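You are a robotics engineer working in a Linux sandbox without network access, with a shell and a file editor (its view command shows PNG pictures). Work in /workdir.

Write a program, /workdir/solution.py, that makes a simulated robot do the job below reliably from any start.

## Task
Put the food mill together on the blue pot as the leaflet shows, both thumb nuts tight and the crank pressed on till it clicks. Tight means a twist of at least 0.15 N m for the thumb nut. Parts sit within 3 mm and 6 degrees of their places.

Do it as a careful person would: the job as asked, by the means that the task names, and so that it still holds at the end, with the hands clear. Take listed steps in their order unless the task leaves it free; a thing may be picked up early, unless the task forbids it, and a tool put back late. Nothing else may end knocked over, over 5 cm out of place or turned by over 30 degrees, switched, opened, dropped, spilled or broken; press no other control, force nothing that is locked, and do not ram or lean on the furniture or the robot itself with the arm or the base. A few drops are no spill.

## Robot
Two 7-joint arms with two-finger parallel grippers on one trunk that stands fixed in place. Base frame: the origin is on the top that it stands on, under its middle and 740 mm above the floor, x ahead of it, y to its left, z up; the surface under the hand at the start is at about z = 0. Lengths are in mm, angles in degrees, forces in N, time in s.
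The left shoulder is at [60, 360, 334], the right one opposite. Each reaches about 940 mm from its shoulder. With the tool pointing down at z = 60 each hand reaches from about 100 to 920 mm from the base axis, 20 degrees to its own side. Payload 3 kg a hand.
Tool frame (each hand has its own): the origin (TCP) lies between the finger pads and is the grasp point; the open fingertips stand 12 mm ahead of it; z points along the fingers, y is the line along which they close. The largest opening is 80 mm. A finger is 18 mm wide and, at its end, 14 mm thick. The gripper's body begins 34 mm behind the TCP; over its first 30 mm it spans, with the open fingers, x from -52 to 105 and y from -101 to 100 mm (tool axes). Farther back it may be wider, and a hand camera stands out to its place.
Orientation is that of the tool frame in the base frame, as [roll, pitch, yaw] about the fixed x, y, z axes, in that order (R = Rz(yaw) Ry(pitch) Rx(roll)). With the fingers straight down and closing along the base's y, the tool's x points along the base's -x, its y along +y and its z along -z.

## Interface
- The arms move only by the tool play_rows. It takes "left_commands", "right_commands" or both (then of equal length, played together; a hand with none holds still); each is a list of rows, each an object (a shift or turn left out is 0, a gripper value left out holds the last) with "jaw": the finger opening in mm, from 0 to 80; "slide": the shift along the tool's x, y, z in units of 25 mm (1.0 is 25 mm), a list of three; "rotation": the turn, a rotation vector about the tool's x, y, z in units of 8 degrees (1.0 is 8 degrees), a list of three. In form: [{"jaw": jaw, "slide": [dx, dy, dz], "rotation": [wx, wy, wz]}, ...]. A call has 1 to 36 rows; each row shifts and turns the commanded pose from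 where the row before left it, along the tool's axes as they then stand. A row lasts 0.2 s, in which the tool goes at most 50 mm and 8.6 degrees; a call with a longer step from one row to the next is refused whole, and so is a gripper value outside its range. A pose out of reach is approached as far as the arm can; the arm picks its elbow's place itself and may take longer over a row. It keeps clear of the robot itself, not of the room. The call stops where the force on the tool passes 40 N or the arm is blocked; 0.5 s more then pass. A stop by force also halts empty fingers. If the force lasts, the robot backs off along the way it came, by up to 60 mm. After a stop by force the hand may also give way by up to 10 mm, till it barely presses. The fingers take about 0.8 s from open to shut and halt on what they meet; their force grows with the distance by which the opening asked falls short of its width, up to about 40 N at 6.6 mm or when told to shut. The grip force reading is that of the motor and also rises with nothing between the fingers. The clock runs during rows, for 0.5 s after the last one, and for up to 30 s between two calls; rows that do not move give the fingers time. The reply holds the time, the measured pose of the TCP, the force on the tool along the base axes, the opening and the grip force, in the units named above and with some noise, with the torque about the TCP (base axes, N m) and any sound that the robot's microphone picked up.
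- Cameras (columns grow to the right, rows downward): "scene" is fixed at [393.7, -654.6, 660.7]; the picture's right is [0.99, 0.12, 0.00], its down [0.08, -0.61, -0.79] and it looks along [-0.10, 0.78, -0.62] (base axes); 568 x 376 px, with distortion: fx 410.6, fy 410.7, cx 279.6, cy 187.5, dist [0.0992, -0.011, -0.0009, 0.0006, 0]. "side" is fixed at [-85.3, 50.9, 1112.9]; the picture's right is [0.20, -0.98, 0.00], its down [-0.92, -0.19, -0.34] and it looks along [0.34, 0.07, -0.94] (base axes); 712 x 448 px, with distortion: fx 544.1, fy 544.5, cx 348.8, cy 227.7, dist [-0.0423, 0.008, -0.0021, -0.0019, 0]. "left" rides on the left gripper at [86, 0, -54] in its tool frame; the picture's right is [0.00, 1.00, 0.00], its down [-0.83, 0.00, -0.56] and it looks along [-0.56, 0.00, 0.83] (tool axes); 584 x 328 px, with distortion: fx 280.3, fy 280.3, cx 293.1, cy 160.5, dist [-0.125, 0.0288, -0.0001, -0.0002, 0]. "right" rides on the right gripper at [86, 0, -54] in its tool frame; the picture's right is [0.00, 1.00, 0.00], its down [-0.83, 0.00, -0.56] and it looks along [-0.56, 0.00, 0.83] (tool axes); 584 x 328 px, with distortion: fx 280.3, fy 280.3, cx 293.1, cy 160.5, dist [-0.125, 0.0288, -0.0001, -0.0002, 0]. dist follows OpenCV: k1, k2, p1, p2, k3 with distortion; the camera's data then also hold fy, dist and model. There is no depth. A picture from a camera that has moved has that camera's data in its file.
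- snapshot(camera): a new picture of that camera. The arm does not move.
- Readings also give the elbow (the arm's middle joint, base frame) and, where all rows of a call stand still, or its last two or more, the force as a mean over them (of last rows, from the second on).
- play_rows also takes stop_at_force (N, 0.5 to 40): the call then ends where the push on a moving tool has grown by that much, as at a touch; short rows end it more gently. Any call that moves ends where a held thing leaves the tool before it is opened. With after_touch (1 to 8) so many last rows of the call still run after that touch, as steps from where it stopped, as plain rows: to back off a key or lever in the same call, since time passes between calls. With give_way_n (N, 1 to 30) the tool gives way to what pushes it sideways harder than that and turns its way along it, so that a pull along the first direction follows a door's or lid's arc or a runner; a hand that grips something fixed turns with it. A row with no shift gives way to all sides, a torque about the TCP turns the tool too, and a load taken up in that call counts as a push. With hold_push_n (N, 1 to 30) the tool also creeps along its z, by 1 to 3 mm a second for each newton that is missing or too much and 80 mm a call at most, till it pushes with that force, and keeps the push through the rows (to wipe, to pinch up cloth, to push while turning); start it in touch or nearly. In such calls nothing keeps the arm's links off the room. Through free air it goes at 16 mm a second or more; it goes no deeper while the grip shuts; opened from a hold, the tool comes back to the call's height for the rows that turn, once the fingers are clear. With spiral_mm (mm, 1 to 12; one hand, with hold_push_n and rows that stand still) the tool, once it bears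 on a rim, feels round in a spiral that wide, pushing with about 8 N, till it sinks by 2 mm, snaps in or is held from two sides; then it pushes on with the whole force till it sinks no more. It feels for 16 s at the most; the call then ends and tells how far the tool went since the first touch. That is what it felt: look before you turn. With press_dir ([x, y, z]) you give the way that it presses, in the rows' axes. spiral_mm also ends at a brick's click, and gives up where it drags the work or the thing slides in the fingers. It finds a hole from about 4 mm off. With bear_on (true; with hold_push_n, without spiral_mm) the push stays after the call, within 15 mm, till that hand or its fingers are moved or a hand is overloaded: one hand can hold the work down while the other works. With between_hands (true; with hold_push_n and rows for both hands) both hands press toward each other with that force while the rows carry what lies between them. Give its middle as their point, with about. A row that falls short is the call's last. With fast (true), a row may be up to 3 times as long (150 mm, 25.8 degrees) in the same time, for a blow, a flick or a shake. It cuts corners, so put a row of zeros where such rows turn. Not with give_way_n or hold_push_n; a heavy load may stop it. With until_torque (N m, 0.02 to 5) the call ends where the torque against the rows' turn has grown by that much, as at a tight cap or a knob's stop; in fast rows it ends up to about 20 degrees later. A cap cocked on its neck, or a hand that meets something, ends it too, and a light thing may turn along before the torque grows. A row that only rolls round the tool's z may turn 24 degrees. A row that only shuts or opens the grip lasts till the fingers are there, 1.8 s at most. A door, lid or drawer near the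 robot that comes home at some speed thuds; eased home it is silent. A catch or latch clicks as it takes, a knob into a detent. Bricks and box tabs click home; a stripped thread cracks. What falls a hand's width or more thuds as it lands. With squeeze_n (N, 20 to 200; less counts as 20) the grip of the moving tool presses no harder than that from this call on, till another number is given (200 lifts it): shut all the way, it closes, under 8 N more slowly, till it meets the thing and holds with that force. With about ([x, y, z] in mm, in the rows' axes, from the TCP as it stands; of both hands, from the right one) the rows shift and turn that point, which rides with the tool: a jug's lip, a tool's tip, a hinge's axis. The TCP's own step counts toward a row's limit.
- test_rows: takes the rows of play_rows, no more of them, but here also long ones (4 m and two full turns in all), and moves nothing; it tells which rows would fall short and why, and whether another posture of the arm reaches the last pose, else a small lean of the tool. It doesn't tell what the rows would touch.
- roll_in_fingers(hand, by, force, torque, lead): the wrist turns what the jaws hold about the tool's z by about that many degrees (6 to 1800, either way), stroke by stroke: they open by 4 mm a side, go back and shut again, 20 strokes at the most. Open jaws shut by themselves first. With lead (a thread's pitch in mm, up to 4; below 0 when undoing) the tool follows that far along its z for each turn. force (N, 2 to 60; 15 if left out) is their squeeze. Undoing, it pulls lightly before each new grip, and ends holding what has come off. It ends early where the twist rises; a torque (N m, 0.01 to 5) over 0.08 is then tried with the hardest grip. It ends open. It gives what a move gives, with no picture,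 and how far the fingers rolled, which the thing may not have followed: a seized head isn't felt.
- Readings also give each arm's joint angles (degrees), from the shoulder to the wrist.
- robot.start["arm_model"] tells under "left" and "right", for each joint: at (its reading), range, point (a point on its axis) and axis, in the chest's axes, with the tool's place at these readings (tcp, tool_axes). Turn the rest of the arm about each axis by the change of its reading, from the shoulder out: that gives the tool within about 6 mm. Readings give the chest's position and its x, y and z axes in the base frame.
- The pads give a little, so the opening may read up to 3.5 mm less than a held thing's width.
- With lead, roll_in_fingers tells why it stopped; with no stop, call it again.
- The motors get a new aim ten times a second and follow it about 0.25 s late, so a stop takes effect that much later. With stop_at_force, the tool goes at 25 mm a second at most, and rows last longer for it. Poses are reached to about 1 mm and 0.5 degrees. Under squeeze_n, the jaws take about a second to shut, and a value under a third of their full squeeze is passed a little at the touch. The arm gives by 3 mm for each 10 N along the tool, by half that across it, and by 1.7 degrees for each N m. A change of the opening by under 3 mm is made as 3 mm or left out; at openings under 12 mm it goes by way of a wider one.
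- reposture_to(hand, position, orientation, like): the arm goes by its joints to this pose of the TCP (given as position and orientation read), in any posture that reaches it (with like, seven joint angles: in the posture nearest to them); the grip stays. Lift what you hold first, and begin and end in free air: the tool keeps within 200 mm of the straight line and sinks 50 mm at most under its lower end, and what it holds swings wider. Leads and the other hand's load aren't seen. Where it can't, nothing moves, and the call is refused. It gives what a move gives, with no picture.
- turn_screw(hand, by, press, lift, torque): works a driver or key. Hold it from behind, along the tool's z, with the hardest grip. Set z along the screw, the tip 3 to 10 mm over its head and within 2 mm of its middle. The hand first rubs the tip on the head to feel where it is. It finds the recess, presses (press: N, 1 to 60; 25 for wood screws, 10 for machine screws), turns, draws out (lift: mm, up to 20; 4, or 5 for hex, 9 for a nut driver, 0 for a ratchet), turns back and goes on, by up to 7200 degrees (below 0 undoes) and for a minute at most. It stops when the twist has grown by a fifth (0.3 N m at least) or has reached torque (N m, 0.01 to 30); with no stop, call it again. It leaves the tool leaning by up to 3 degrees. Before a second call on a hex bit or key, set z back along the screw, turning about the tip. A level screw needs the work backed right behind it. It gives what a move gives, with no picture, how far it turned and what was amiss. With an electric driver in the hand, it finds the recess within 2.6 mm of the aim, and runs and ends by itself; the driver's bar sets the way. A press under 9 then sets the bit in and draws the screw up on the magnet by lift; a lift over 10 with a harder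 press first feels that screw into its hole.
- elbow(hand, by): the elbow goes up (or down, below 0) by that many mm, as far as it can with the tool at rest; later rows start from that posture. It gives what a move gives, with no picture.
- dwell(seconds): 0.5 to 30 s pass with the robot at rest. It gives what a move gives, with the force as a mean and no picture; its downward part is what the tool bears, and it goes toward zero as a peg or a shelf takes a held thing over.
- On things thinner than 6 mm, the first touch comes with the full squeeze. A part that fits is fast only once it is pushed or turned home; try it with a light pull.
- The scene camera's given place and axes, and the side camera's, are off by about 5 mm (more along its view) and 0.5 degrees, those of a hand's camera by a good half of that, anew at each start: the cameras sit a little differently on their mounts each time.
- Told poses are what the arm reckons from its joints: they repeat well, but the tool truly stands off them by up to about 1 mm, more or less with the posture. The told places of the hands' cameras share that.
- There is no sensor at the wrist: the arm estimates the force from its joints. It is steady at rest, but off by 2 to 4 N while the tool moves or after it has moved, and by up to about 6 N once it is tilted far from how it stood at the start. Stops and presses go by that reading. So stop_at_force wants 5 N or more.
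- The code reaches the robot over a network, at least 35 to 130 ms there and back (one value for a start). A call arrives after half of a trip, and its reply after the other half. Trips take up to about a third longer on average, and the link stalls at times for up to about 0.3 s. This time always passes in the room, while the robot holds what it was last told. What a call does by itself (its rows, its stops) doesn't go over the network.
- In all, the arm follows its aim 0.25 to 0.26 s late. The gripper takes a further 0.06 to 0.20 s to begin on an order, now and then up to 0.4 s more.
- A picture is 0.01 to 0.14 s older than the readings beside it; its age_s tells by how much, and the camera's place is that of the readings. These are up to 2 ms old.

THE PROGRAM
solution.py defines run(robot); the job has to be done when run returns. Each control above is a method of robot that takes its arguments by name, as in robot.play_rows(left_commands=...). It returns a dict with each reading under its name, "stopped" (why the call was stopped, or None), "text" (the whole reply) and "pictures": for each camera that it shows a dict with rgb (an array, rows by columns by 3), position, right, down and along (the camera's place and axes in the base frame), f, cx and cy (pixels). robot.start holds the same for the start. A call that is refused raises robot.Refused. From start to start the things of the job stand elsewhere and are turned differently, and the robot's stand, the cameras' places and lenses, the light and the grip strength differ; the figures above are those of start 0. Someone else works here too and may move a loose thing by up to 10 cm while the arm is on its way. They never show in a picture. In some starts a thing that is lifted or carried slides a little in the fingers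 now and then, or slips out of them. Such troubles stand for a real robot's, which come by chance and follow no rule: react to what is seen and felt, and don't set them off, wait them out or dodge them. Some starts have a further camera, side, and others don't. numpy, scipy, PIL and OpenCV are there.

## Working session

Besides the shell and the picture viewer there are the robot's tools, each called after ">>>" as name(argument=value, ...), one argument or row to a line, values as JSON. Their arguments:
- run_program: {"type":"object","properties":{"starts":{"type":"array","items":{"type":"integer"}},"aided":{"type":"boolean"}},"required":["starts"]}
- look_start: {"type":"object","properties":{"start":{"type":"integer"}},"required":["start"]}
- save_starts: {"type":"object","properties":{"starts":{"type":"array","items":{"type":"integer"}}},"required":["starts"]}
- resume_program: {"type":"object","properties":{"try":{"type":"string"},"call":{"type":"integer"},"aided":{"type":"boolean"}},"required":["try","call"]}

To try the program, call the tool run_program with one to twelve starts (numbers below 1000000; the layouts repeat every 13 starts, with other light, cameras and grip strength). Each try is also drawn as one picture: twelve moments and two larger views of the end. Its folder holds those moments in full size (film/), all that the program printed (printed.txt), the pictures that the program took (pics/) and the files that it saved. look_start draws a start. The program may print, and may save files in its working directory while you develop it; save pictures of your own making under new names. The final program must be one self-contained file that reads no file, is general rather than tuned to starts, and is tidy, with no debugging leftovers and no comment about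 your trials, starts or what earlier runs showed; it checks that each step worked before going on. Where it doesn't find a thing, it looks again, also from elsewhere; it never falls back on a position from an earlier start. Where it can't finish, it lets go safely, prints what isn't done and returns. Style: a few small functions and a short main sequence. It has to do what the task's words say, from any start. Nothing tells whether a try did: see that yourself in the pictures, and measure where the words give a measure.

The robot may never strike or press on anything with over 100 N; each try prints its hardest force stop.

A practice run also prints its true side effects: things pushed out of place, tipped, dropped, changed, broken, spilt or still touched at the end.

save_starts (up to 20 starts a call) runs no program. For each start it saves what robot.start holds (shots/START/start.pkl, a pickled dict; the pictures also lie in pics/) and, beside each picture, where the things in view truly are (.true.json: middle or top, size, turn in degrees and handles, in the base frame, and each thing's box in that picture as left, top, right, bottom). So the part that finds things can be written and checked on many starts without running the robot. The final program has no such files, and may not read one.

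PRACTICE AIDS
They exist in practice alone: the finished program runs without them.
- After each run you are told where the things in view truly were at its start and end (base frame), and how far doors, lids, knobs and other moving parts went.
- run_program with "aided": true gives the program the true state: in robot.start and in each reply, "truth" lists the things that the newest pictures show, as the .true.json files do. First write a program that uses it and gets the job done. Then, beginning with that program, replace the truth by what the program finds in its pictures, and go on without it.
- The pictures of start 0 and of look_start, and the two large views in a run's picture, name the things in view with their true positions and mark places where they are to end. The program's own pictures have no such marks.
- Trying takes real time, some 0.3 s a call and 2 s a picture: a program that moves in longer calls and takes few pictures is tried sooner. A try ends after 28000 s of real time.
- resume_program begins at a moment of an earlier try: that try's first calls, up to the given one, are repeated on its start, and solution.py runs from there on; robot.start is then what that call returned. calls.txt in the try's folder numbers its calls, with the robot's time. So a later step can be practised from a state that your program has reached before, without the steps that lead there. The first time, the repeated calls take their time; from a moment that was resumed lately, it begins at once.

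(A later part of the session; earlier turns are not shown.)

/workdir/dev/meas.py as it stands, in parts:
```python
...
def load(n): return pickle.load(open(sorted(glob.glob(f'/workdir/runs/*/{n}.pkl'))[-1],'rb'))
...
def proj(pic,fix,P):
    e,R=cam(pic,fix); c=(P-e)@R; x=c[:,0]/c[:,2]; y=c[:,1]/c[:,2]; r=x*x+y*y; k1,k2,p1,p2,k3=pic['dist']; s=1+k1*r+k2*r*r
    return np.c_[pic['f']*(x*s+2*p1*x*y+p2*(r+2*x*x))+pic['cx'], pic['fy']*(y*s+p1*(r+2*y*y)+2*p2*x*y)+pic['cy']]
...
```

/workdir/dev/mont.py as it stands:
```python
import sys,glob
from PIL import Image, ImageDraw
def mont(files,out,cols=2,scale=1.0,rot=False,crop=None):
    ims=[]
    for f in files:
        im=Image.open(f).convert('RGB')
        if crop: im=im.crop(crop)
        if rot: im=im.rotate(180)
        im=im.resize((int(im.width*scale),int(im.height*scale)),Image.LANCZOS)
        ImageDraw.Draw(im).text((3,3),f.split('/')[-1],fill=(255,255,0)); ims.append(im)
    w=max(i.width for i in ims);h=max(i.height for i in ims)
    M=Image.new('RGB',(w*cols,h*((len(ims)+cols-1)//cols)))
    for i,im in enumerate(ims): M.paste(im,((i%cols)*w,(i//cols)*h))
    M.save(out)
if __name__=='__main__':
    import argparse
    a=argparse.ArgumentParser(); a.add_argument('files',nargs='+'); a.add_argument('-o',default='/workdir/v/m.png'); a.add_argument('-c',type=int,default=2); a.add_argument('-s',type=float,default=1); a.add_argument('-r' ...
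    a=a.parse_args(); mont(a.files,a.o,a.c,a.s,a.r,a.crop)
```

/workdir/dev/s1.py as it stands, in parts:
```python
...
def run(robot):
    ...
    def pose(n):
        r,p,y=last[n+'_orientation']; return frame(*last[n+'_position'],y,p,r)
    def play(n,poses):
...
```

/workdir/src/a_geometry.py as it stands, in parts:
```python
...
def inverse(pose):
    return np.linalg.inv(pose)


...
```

View /workdir/v/m.png

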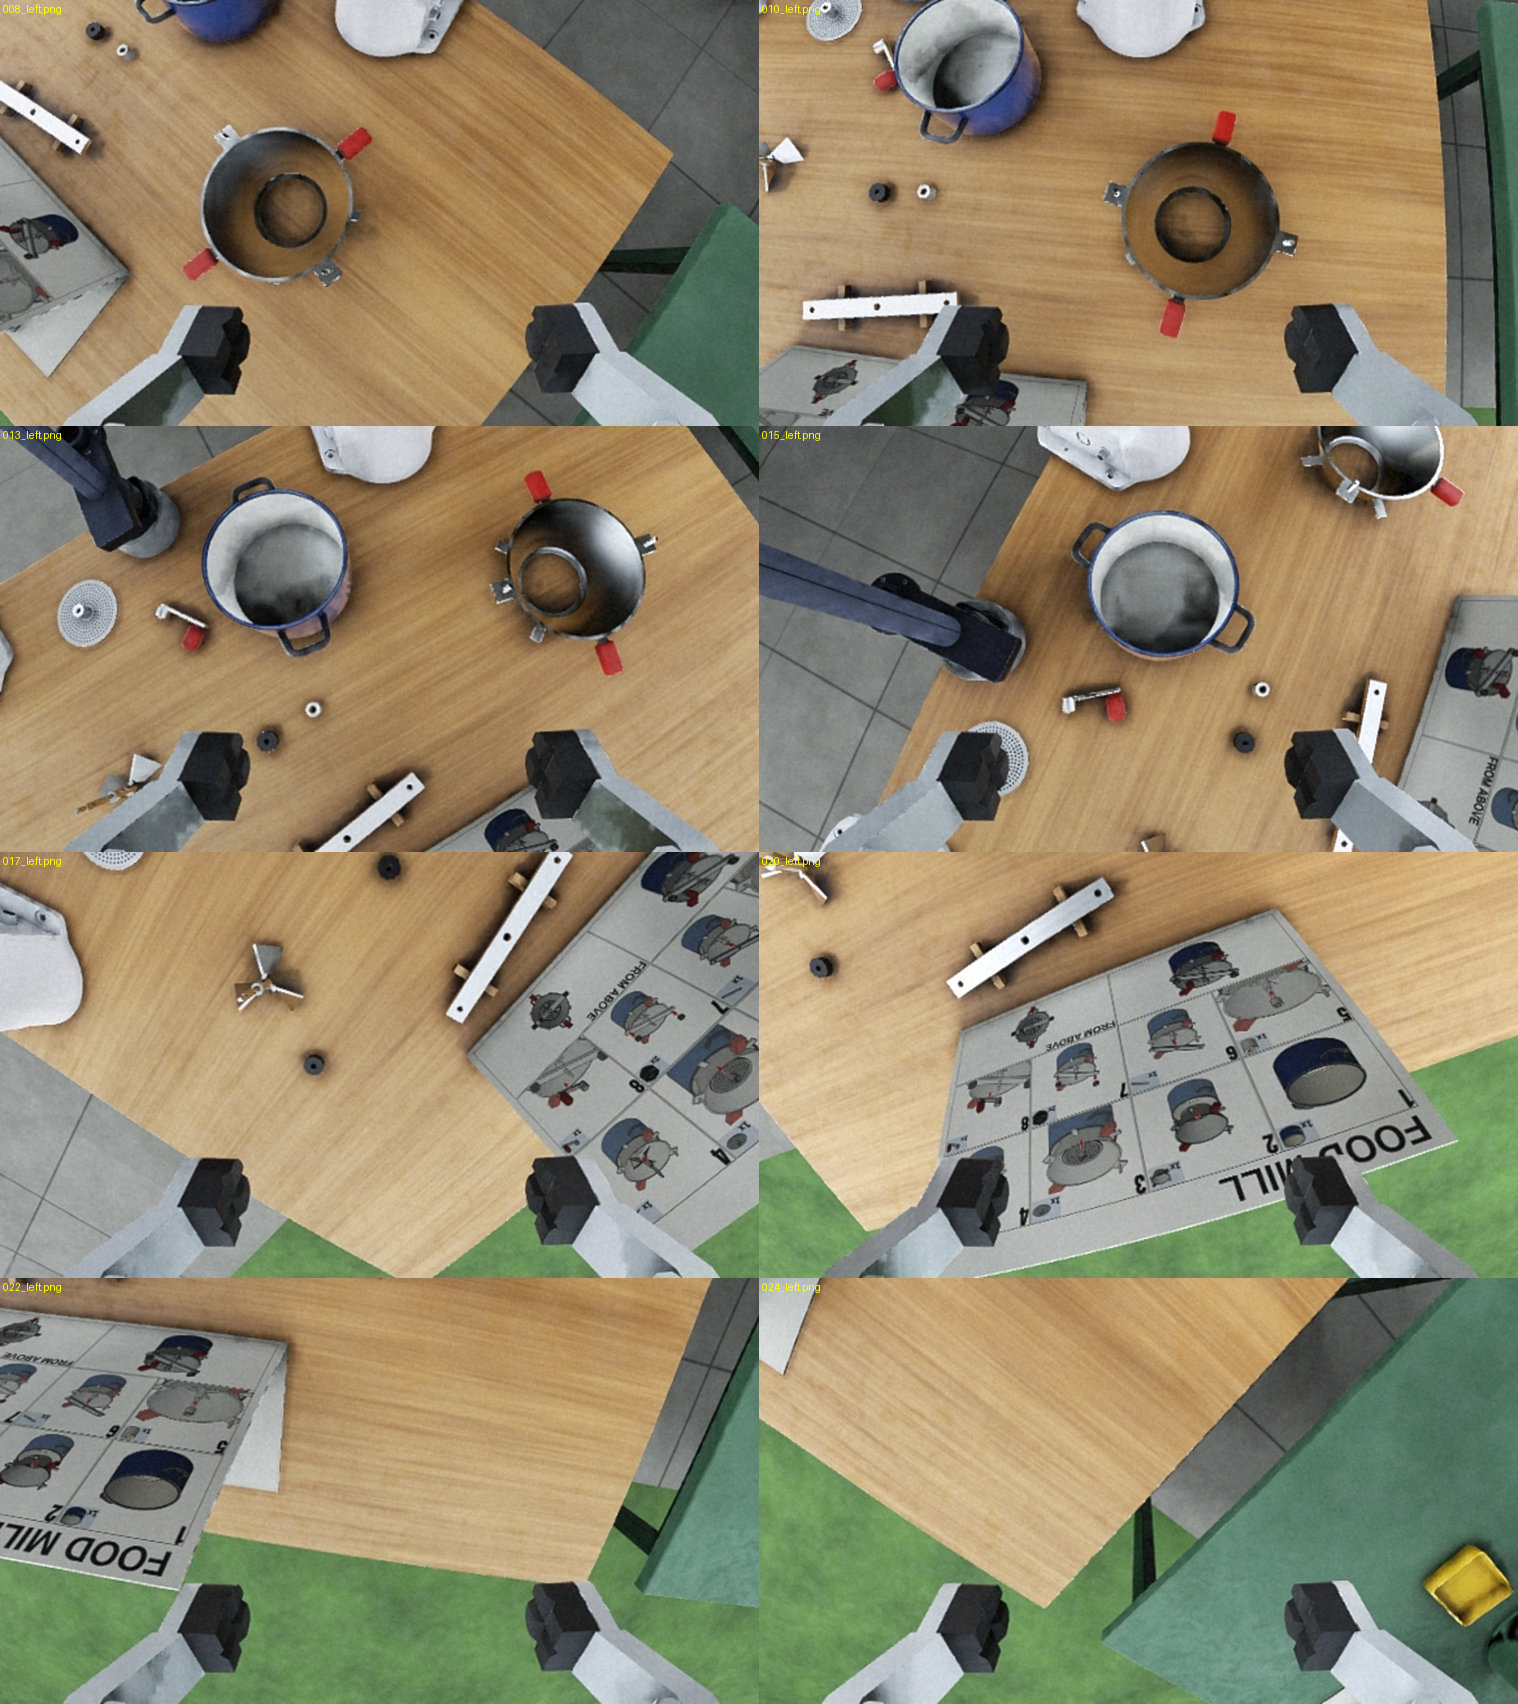

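View /workdir/v/m2.png

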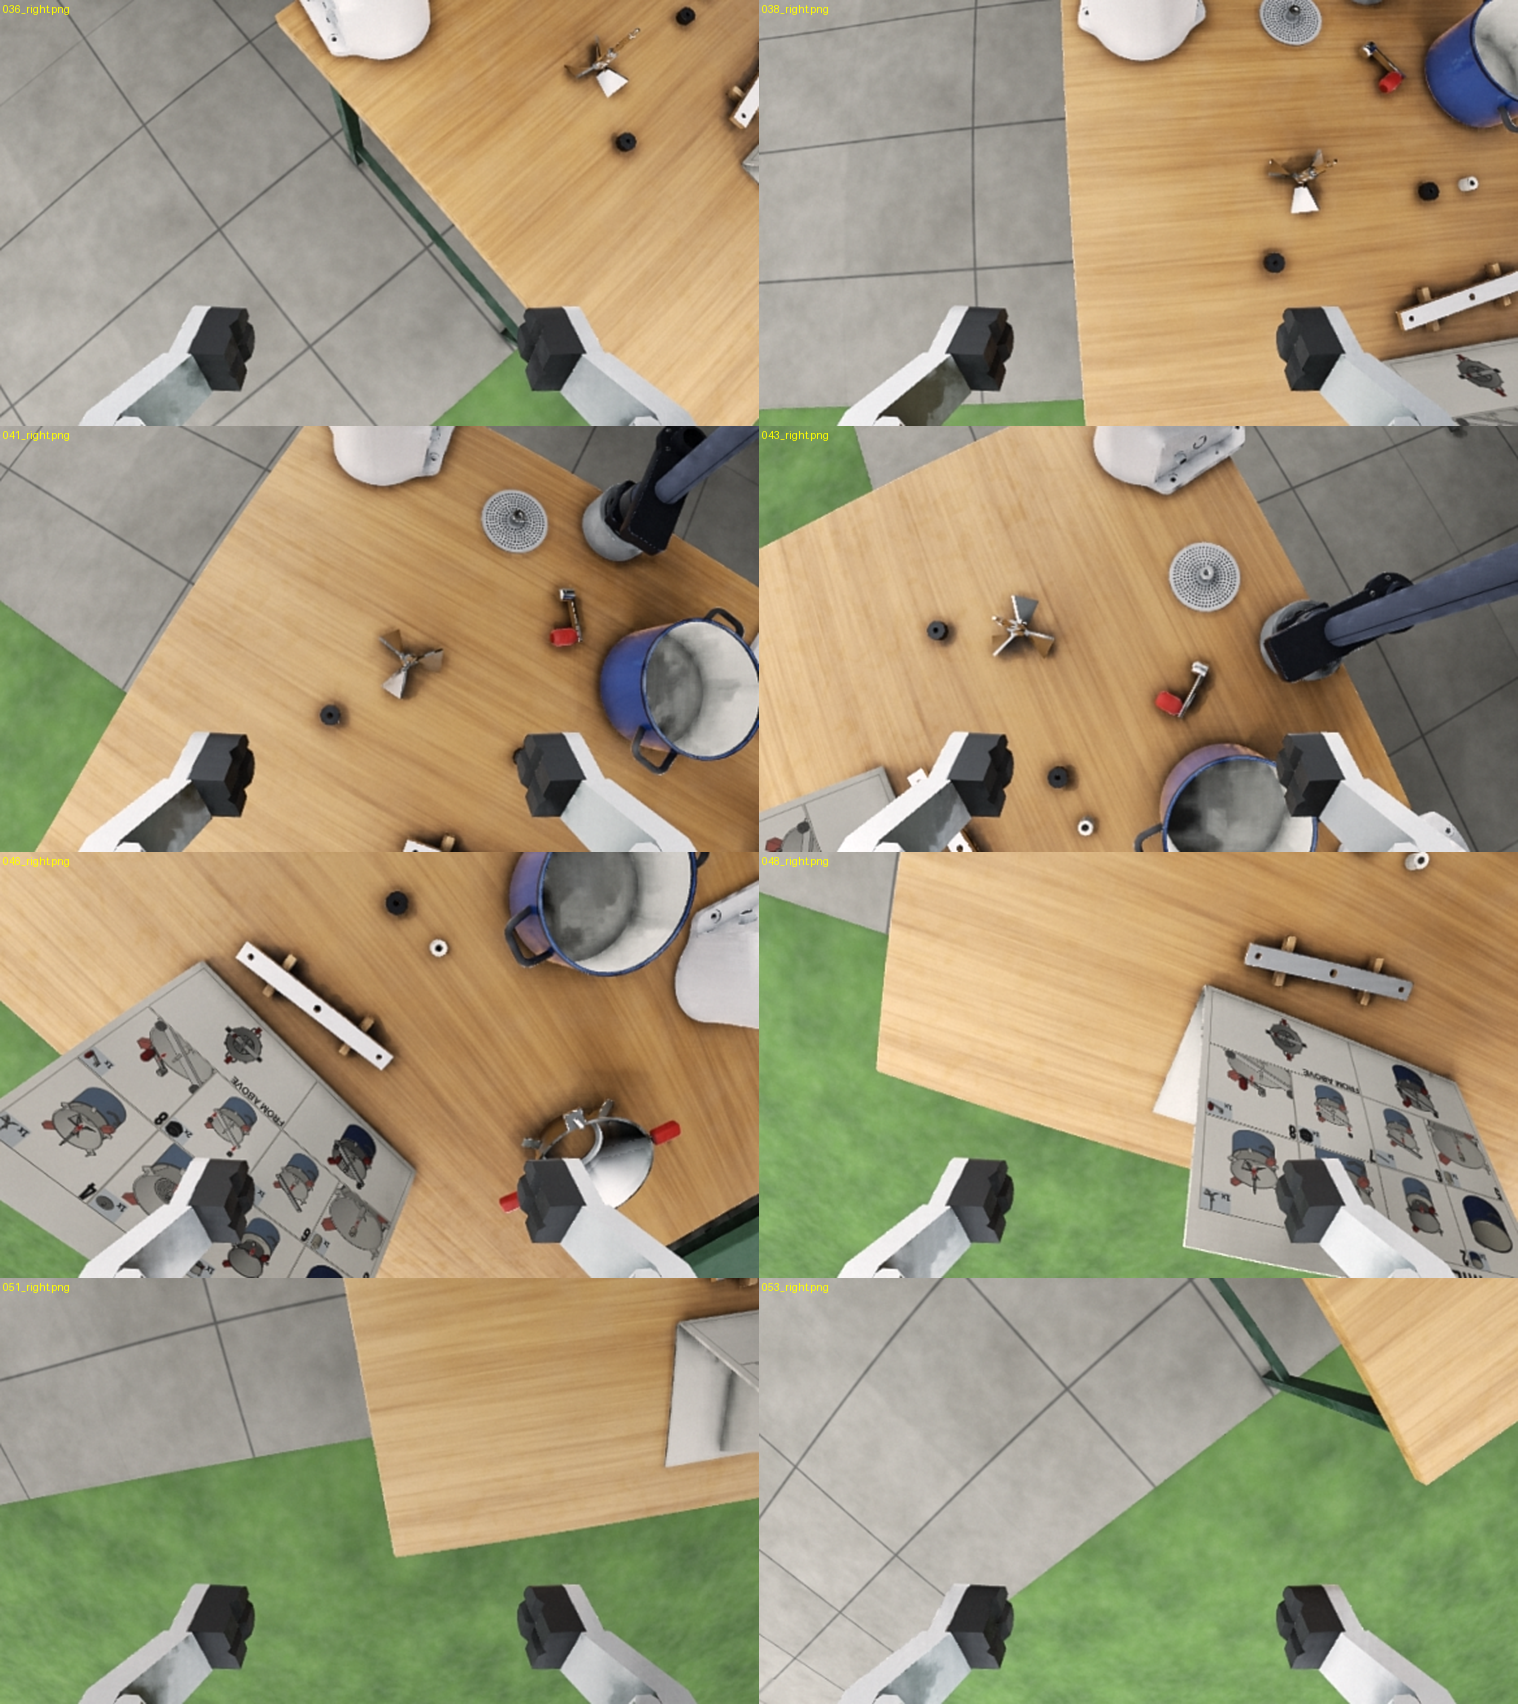

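```bash
cd /workdir && cat > dev/mos.py <<'EOF'
import pickle,sys,numpy as np,cv2
sys.path.insert(0,'dev'); from meas import proj
X,Y=np.meshgrid(np.arange(1150,-200,-3.),np.arange(900,-900,-3.),indexing='ij'); P=np.c_[X.ravel(),Y.ravel(),0*X.ravel()]
outs=[]
for s in range(100,112):
    d=pickle.load(open(f'runs/022_start{s}/s1.pkl','rb')); best=np.full(len(P),-1.); img=np.zeros((len(P),3),np.uint8); cnt=np.zeros(len(P))
    for e in d['log']:
        if e['tag']!='survey': continue
        p=e['pic']; uv=proj(p,np.zeros(6),P); v=P-p['position']; c=v@p['along']/np.linalg.norm(v,axis=1)
        ok=(c>.55)&(uv>0).all(1)&(uv[:,0]<583)&(uv[:,1]<327)&((uv[:,1]<230)|((uv[:,0]>200)&(uv[:,0]<392))); sc=-v[:,2]/np.linalg.norm(v,axis=1)
        cnt+=ok; m=ok&(sc>best); best[m]=sc[m]; img[m]=p['rgb'][uv[m,1].round().astype(int),uv[m,0].round().astype(int)]
    im=img.reshape(*X.shape,3)[...,::-1].copy(); cv2.putText(im,f'{s} L{s%13}',(5,20),0,.7,(0,255,255),2); outs.append(im)
cv2.imwrite('v/m.png',np.vstack([np.hstack(outs[i:i+3]) for i in range(0,12,3)]))
cv2.imwrite('v/m2.png',cv2.applyColorMap((cnt.reshape(X.shape)*30).clip(0,255).astype(np.uint8),cv2.COLORMAP_JET))
print([ (t['name'],t['centre'],t.get('size')) for t in d['truth']][:40])
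EOF
python3 dev/mos.py
```

```text
[('enamel pot', [204.0, 196.0, 45.0], [164.0, 235.0, 90.0]), ('mill bowl', [290.0, 510.0, 48.0], [222.0, 268.0, 95.0]), ('sieve disc', [419.0, 220.0, 10.0], [97.0, 97.0, 19.0]), ('mill paddle', [293.0, -153.0, 52.0], [87.0, 90.0, 104.0]), ('spacer sleeve', [309.0, -312.0, 8.0], [18.0, 17.0, 16.0]), ('cross bar', [483.0, -76.0, 18.0], [224.0, 24.0, 8.0]), ('thumb nut', [396.0, -186.0, 8.0], [26.0, 25.0, 16.0]), ('thumb nut', [154.0, -173.0, 8.0], [26.0, 25.0, 16.0]), ('mill crank', [122.0, -19.0, 10.0], [78.0, 22.0, 39.0]), ('leaflet', [681.0, 139.0, 133.0], [420.0, 193.0, 265.0]), ('bar rest', [483.0, -76.0, 7.0], [130.0, 60.0, 14.0])]
```

View /workdir/v/m.png

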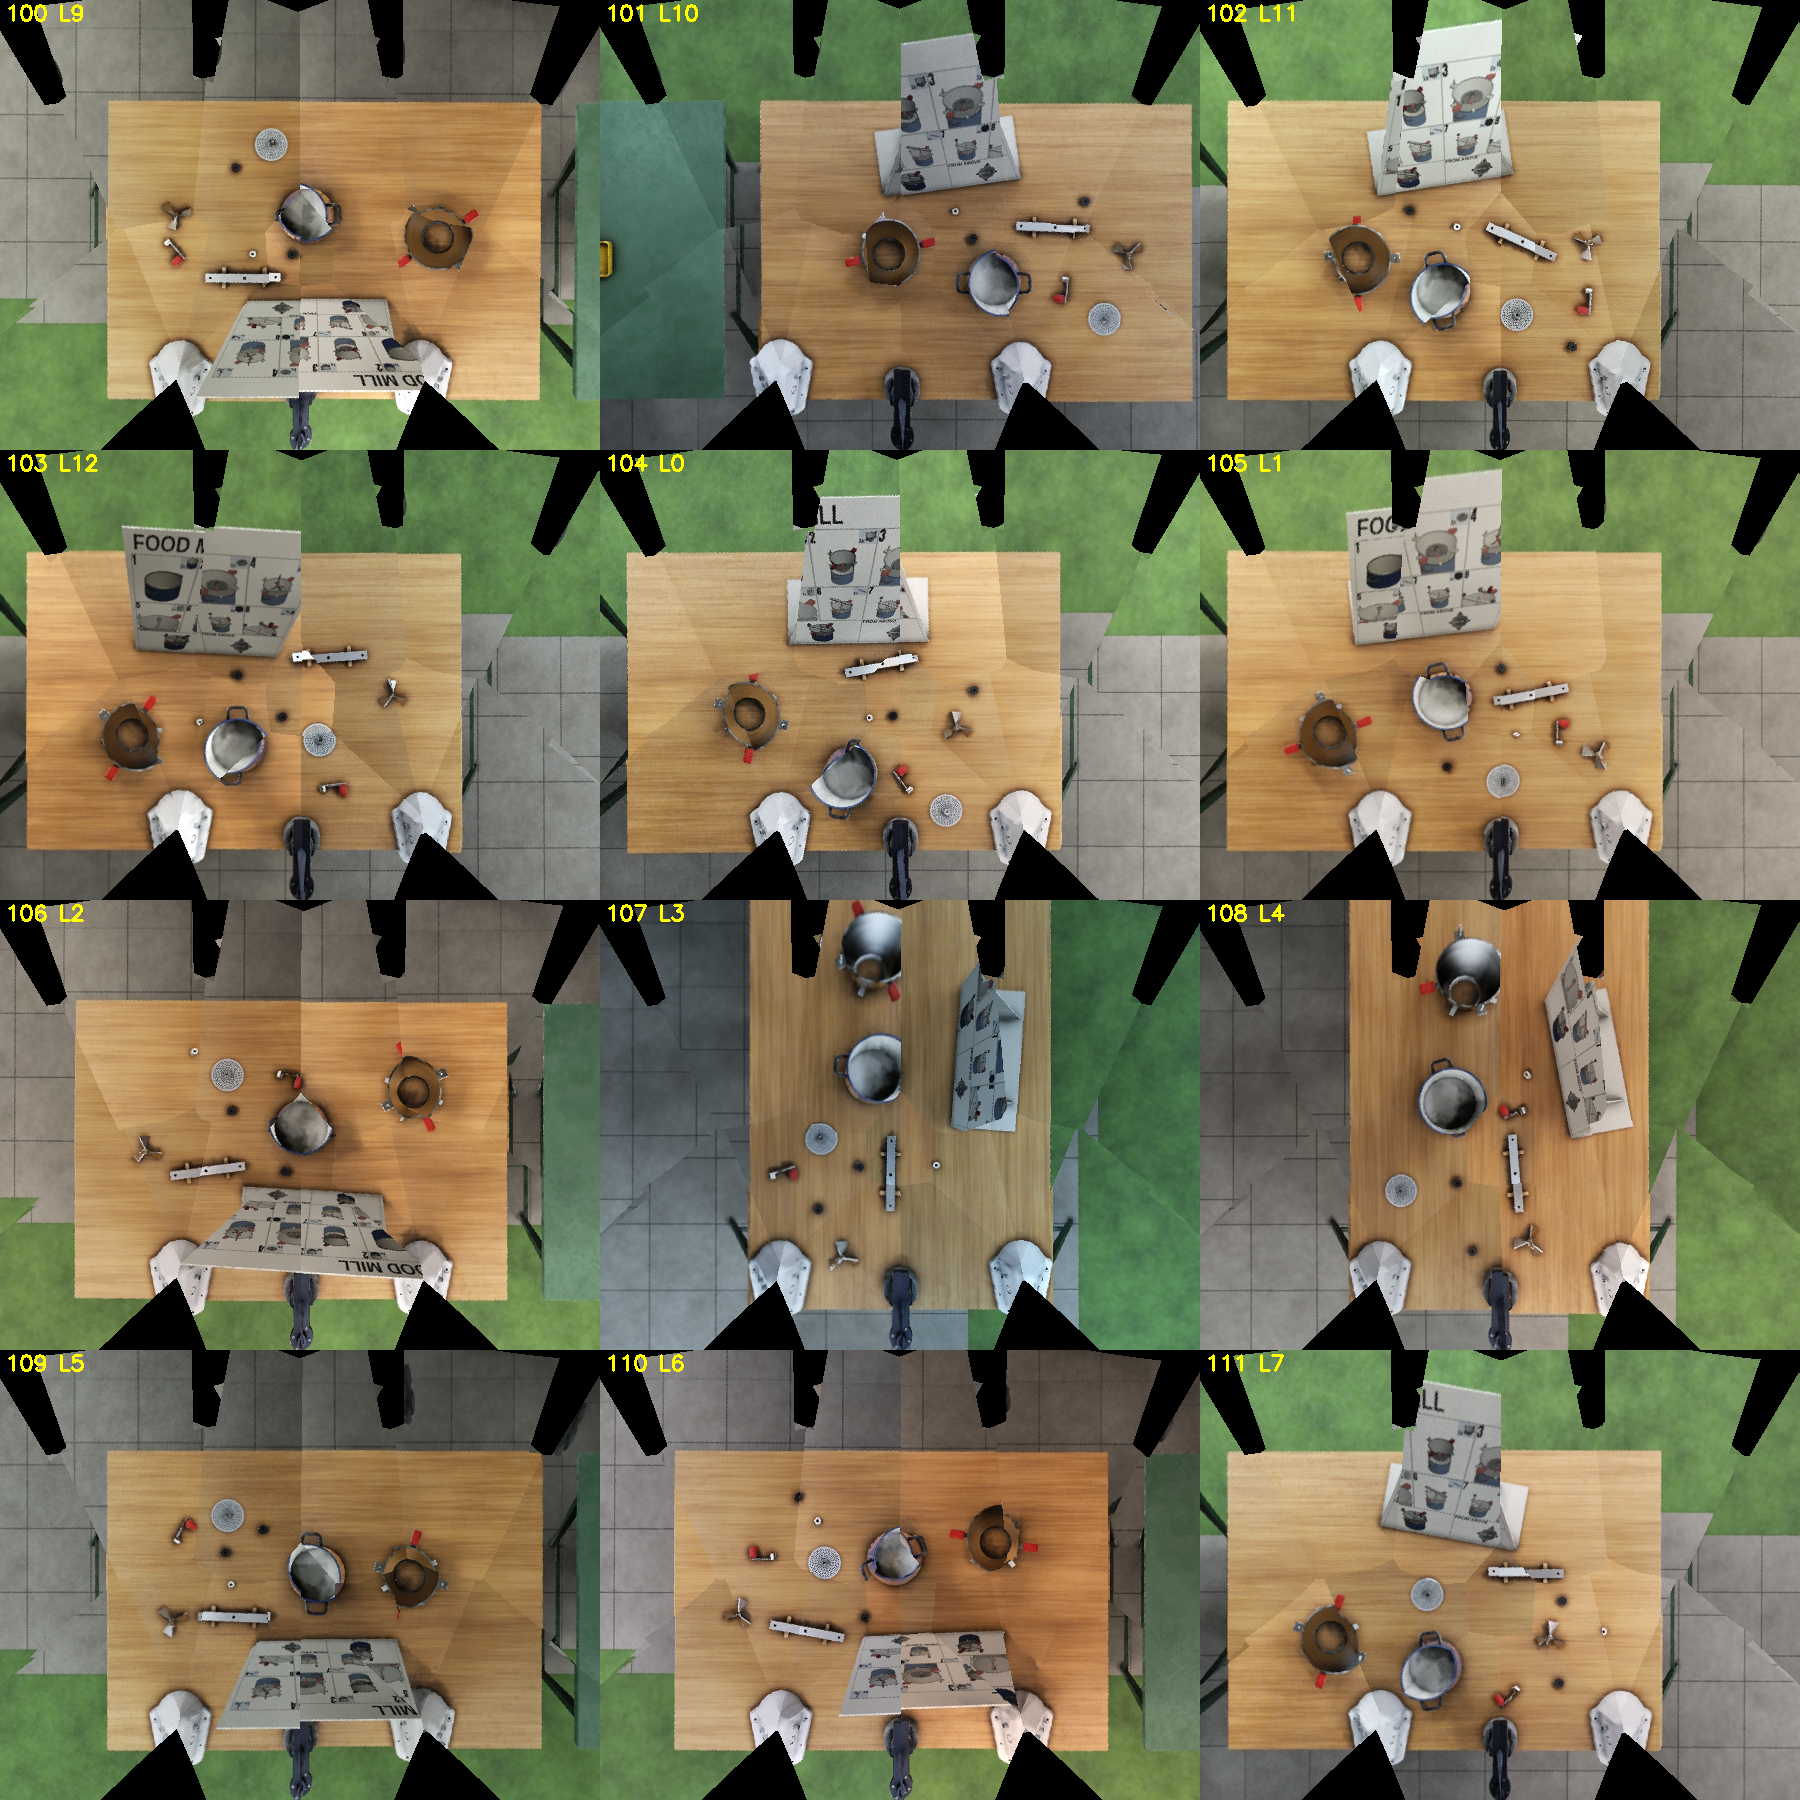

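```bash
cd /workdir && python3 dev/mont.py runs/022_start104/pics/028_left.png runs/022_start104/pics/030_left.png runs/022_start104/pics/032_left.png runs/022_start107/pics/06[01]_right.png -c 1 -s 3 --crop 40 208 544 328
```

```text
(no output)
```

View /workdir/v/m.png

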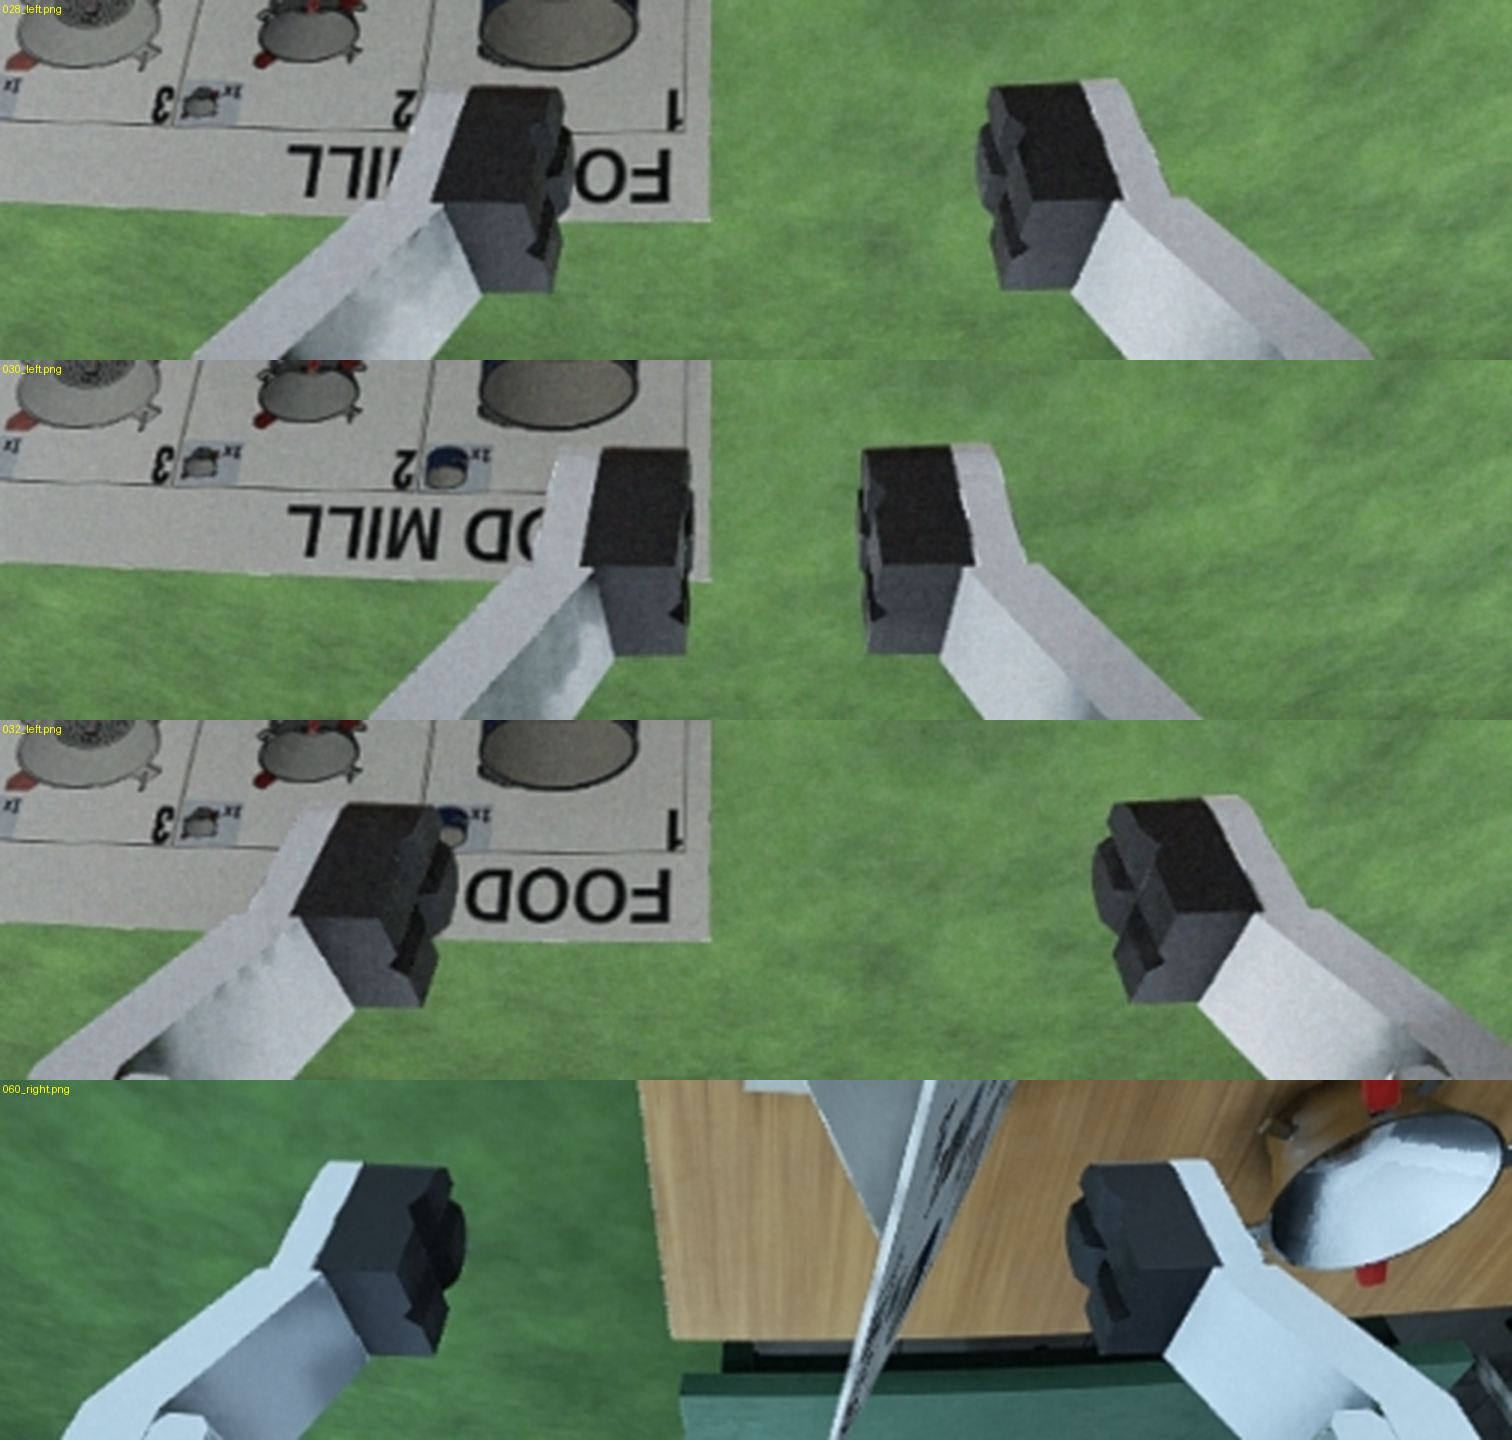

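```bash
cd /workdir && python3 - <<'EOF'
import pickle,numpy as np
np.set_printoptions(precision=3,suppress=True,linewidth=200)
import sys; sys.path.insert(0,'src')
from a_geometry import *
for s in range(100,112):
    d=pickle.load(open(f'runs/022_start{s}/s1.pkl','rb'))
    for e in (d['log'][0],d['log'][11]):
        p=e['pic']; C=np.eye(4); C[:3,:3]=np.c_[p['right'],p['down'],p['along']]; C[:3,3]=p['position']
        L=inverse(e['tool'])@C
        print(s,e['arm'][0],p['rgb'].shape,np.array([p['f'],p['fy'],p['cx'],p['cy']]),np.array(p['dist']),L[:3,3],L[:3,2],e['opening'])
print(d['truth'][-2]); print(d['model'])
EOF
```

```text
100 l (328, 584, 3) [280.3 280.3 293.1 160.5] [-0.125  0.029 -0.    -0.     0.   ] [ 85.671   0.802 -54.866] [-0.561 -0.001  0.828] 79.9
100 r (328, 584, 3) [280.3 280.3 293.1 160.5] [-0.125  0.029 -0.    -0.     0.   ] [ 85.374   0.479 -53.522] [-0.561 -0.     0.828] 79.9
101 l (328, 584, 3) [280.3 280.3 293.1 160.5] [-0.125  0.029 -0.    -0.     0.   ] [ 86.855  -0.85  -54.27 ] [-0.563 -0.001  0.826] 80.1
101 r (328, 584, 3) [280.3 280.3 293.1 160.5] [-0.125  0.029 -0.    -0.     0.   ] [ 85.772  -0.234 -53.565] [-0.562  0.002  0.827] 80.1
102 l (328, 584, 3) [280.3 280.3 293.1 160.5] [-0.125  0.029 -0.    -0.     0.   ] [ 86.938   0.043 -53.93 ] [-0.563  0.     0.827] 80.1
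102 r (328, 584, 3) [280.3 280.3 293.1 160.5] [-0.125  0.029 -0.    -0.     0.   ] [ 85.452   0.002 -53.716] [-0.561  0.002  0.828] 80.1
103 l (328, 584, 3) [280.3 280.3 293.1 160.5] [-0.125  0.029 -0.    -0.     0.   ] [ 87.188   0.171 -53.976] [-0.562  0.001  0.827] 80.1
103 r (328, 584, 3) [280.3 280.3 293.1 160.5] [-0.125  0.029 -0.    -0.     0.   ] [ 85.507   0.3   -54.009] [-0.561 -0.001  0.828] 80.1
104 l (328, 584, 3) [280.3 280.3 293.1 160.5] [-0.125  0.029 -0.    -0.     0.   ] [ 86.702   1.048 -54.489] [-0.561 -0.002  0.828] 80.1
104 r (328, 584, 3) [280.3 280.3 293.1 160.5] [-0.125  0.029 -0.    -0.     0.   ] [ 85.848   0.048 -53.432] [-0.563 -0.001  0.826] 80.1
105 l (328, 584, 3) [280.3 280.3 293.1 160.5] [-0.125  0.029 -0.    -0.     0.   ] [ 86.927   0.852 -54.137] [-0.563  0.001  0.827] 80.0
105 r (328, 584, 3) [280.3 280.3 293.1 160.5] [-0.125  0.029 -0.    -0.     0.   ] [ 85.54    0.374 -53.771] [-0.562  0.001  0.827] 80.0
106 l (328, 584, 3) [280.3 280.3 293.1 160.5] [-0.125  0.029 -0.    -0.     0.   ] [ 85.923  -0.633 -54.698] [-0.561 -0.     0.828] 79.9
106 r (328, 584, 3) [280.3 280.3 293.1 160.5] [-0.125  0.029 -0.    -0.     0.   ] [ 85.564  -0.197 -54.094] [-0.562 -0.     0.827] 79.9
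107 l (328, 584, 3) [280.3 280.3 293.1 160.5] [-0.125  0.029 -0.    -0.     0.   ] [ 85.536   0.509 -54.52 ] [-0.561 -0.001  0.828] 79.9
107 r (328, 584, 3) [280.3 280.3 293.1 160.5] [-0.125  0.029 -0.    -0.     0.   ] [ 85.832   0.606 -53.984] [-0.563 -0.001  0.826] 79.9
108 l (328, 584, 3) [280.3 280.3 293.1 160.5] [-0.125  0.029 -0.    -0.     0.   ] [ 86.297   0.97  -54.768] [-0.562 -0.     0.827] 80.0
108 r (328, 584, 3) [280.3 280.3 293.1 160.5] [-0.125  0.029 -0.    -0.     0.   ] [ 85.545  -0.89  -53.761] [-0.561  0.004  0.828] 80.0
109 l (328, 584, 3) [280.3 280.3 293.1 160.5] [-0.125  0.029 -0.    -0.     0.   ] [ 86.219  -1.023 -54.106] [-0.561 -0.     0.828] 80.0
109 r (328, 584, 3) [280.3 280.3 293.1 160.5] [-0.125  0.029 -0.    -0.     0.   ] [ 85.602  -0.51  -53.917] [-0.563  0.     0.827] 80.0
110 l (328, 584, 3) [280.3 280.3 293.1 160.5] [-0.125  0.029 -0.    -0.     0.   ] [ 85.778  -0.869 -54.708] [-0.561 -0.001  0.828] 80.1
110 r (328, 584, 3) [280.3 280.3 293.1 160.5] [-0.125  0.029 -0.    -0.     0.   ] [ 85.799  -0.484 -53.871] [-0.563 -0.     0.827] 80.1
111 l (328, 584, 3) [280.3 280.3 293.1 160.5] [-0.125  0.029 -0.    -0.     0.   ] [ 85.804   0.258 -54.876] [-0.561  0.     0.828] 79.9
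111 r (328, 584, 3) [280.3 280.3 293.1 160.5] [-0.125  0.029 -0.    -0.     0.   ] [ 85.666  -0.016 -53.667] [-0.562 -0.001  0.827] 79.9
{'name': 'leaflet', 'centre': [681.0, 139.0, 133.0], 'size': [420.0, 193.0, 265.0], 'yaw': -100.0, 'tilt': 0, 'foot_top_z': [0.0, 265.0]}
{'left': {'at': [6.31, -20.46, 10.05, 141.26, 4.04, 58.96, 13.53], 'range': [[-164.0, 164.0], [-99.0, 99.0], [-164.0, 164.0], [6.0, 174.0], [-164.0, 164.0], [-33.0, 179.0], [-209.0, 119.0]], 'point': [[60.0, 360.0, 0.0], [60.0, 360.0, 0.0], [-49.8, 372.1, 296.1], [24.3, 349.5, 324.5], [383.9, 256.2, 197.1], [383.9, 256.2, 197.1], [469.5, 235.5, 90.1]], 'axis': [[0.0, 0.0, -1.0], [0.1099, 0.9939, 0.0], [0.3474, -0.0384, -0.9369], [0.2707, 0.9607, 0.061], [-0.8328, 0.202, 0.5155], [0.236, 0.9717, 0.0006], [-0.0004, -0.0005, 1.0]], 'slides': [False, False, False, False, False, False, False], 'tcp': [469.5, 235.5, -9.9], 'tool_axes': [[-1.0, 0.0021, -0.0004], [0.0021, 1.0, 0.0005], [0.0004, 0.0005, -1.0]]}, 'right': {'at': [20.41, -8.47, 4.94, 127.6, 0.92, 60.88, 25.2], 'range': [[-164.0, 164.0], [-99.0, 99.0], [-164.0, 164.0], [6.0, 174.0], [-164.0, 164.0], [-33.0, 179.0], [-209.0, 119.0]], 'point': [[60.0, -360.0, 0.0], [60.0, -360.0, 0.0], [16.4, -376.2, 312.6], [90.1, -341.2, 324.7], [430.2, -182.0, 209.6], [430.2, -182.0, 209.6], [510.0, -145.0, 102.6]], 'axis': [[0.0, 0.0, 1.0], [-0.3488, 0.9372, 0.0], [-0.138, -0.0513, 0.9891], [-0.4273, 0.904, -0.0127], [0.7921, 0.3676, -0.4872], [-0.4203, 0.9074, 0.0014], [-0.0011, 0.001, -1.0]], 'slides': [False, False, False, False, False, False, False], 'tcp': [509.9, -144.9, 2.6], 'tool_axes': [[-1.0, 0.006, 0.0011], [0.006, 1.0, 0.001], [-0.0011, 0.001, -1.0]]}}
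```

```bash
cd /workdir && python3 dev/mont.py runs/022_start107/pics/000_scene.png runs/022_start104/pics/000_scene.png runs/022_start106/pics/000_scene.png runs/022_start108/pics/000_scene.png -c 2 -s 1.5
```

```text
(no output)
```

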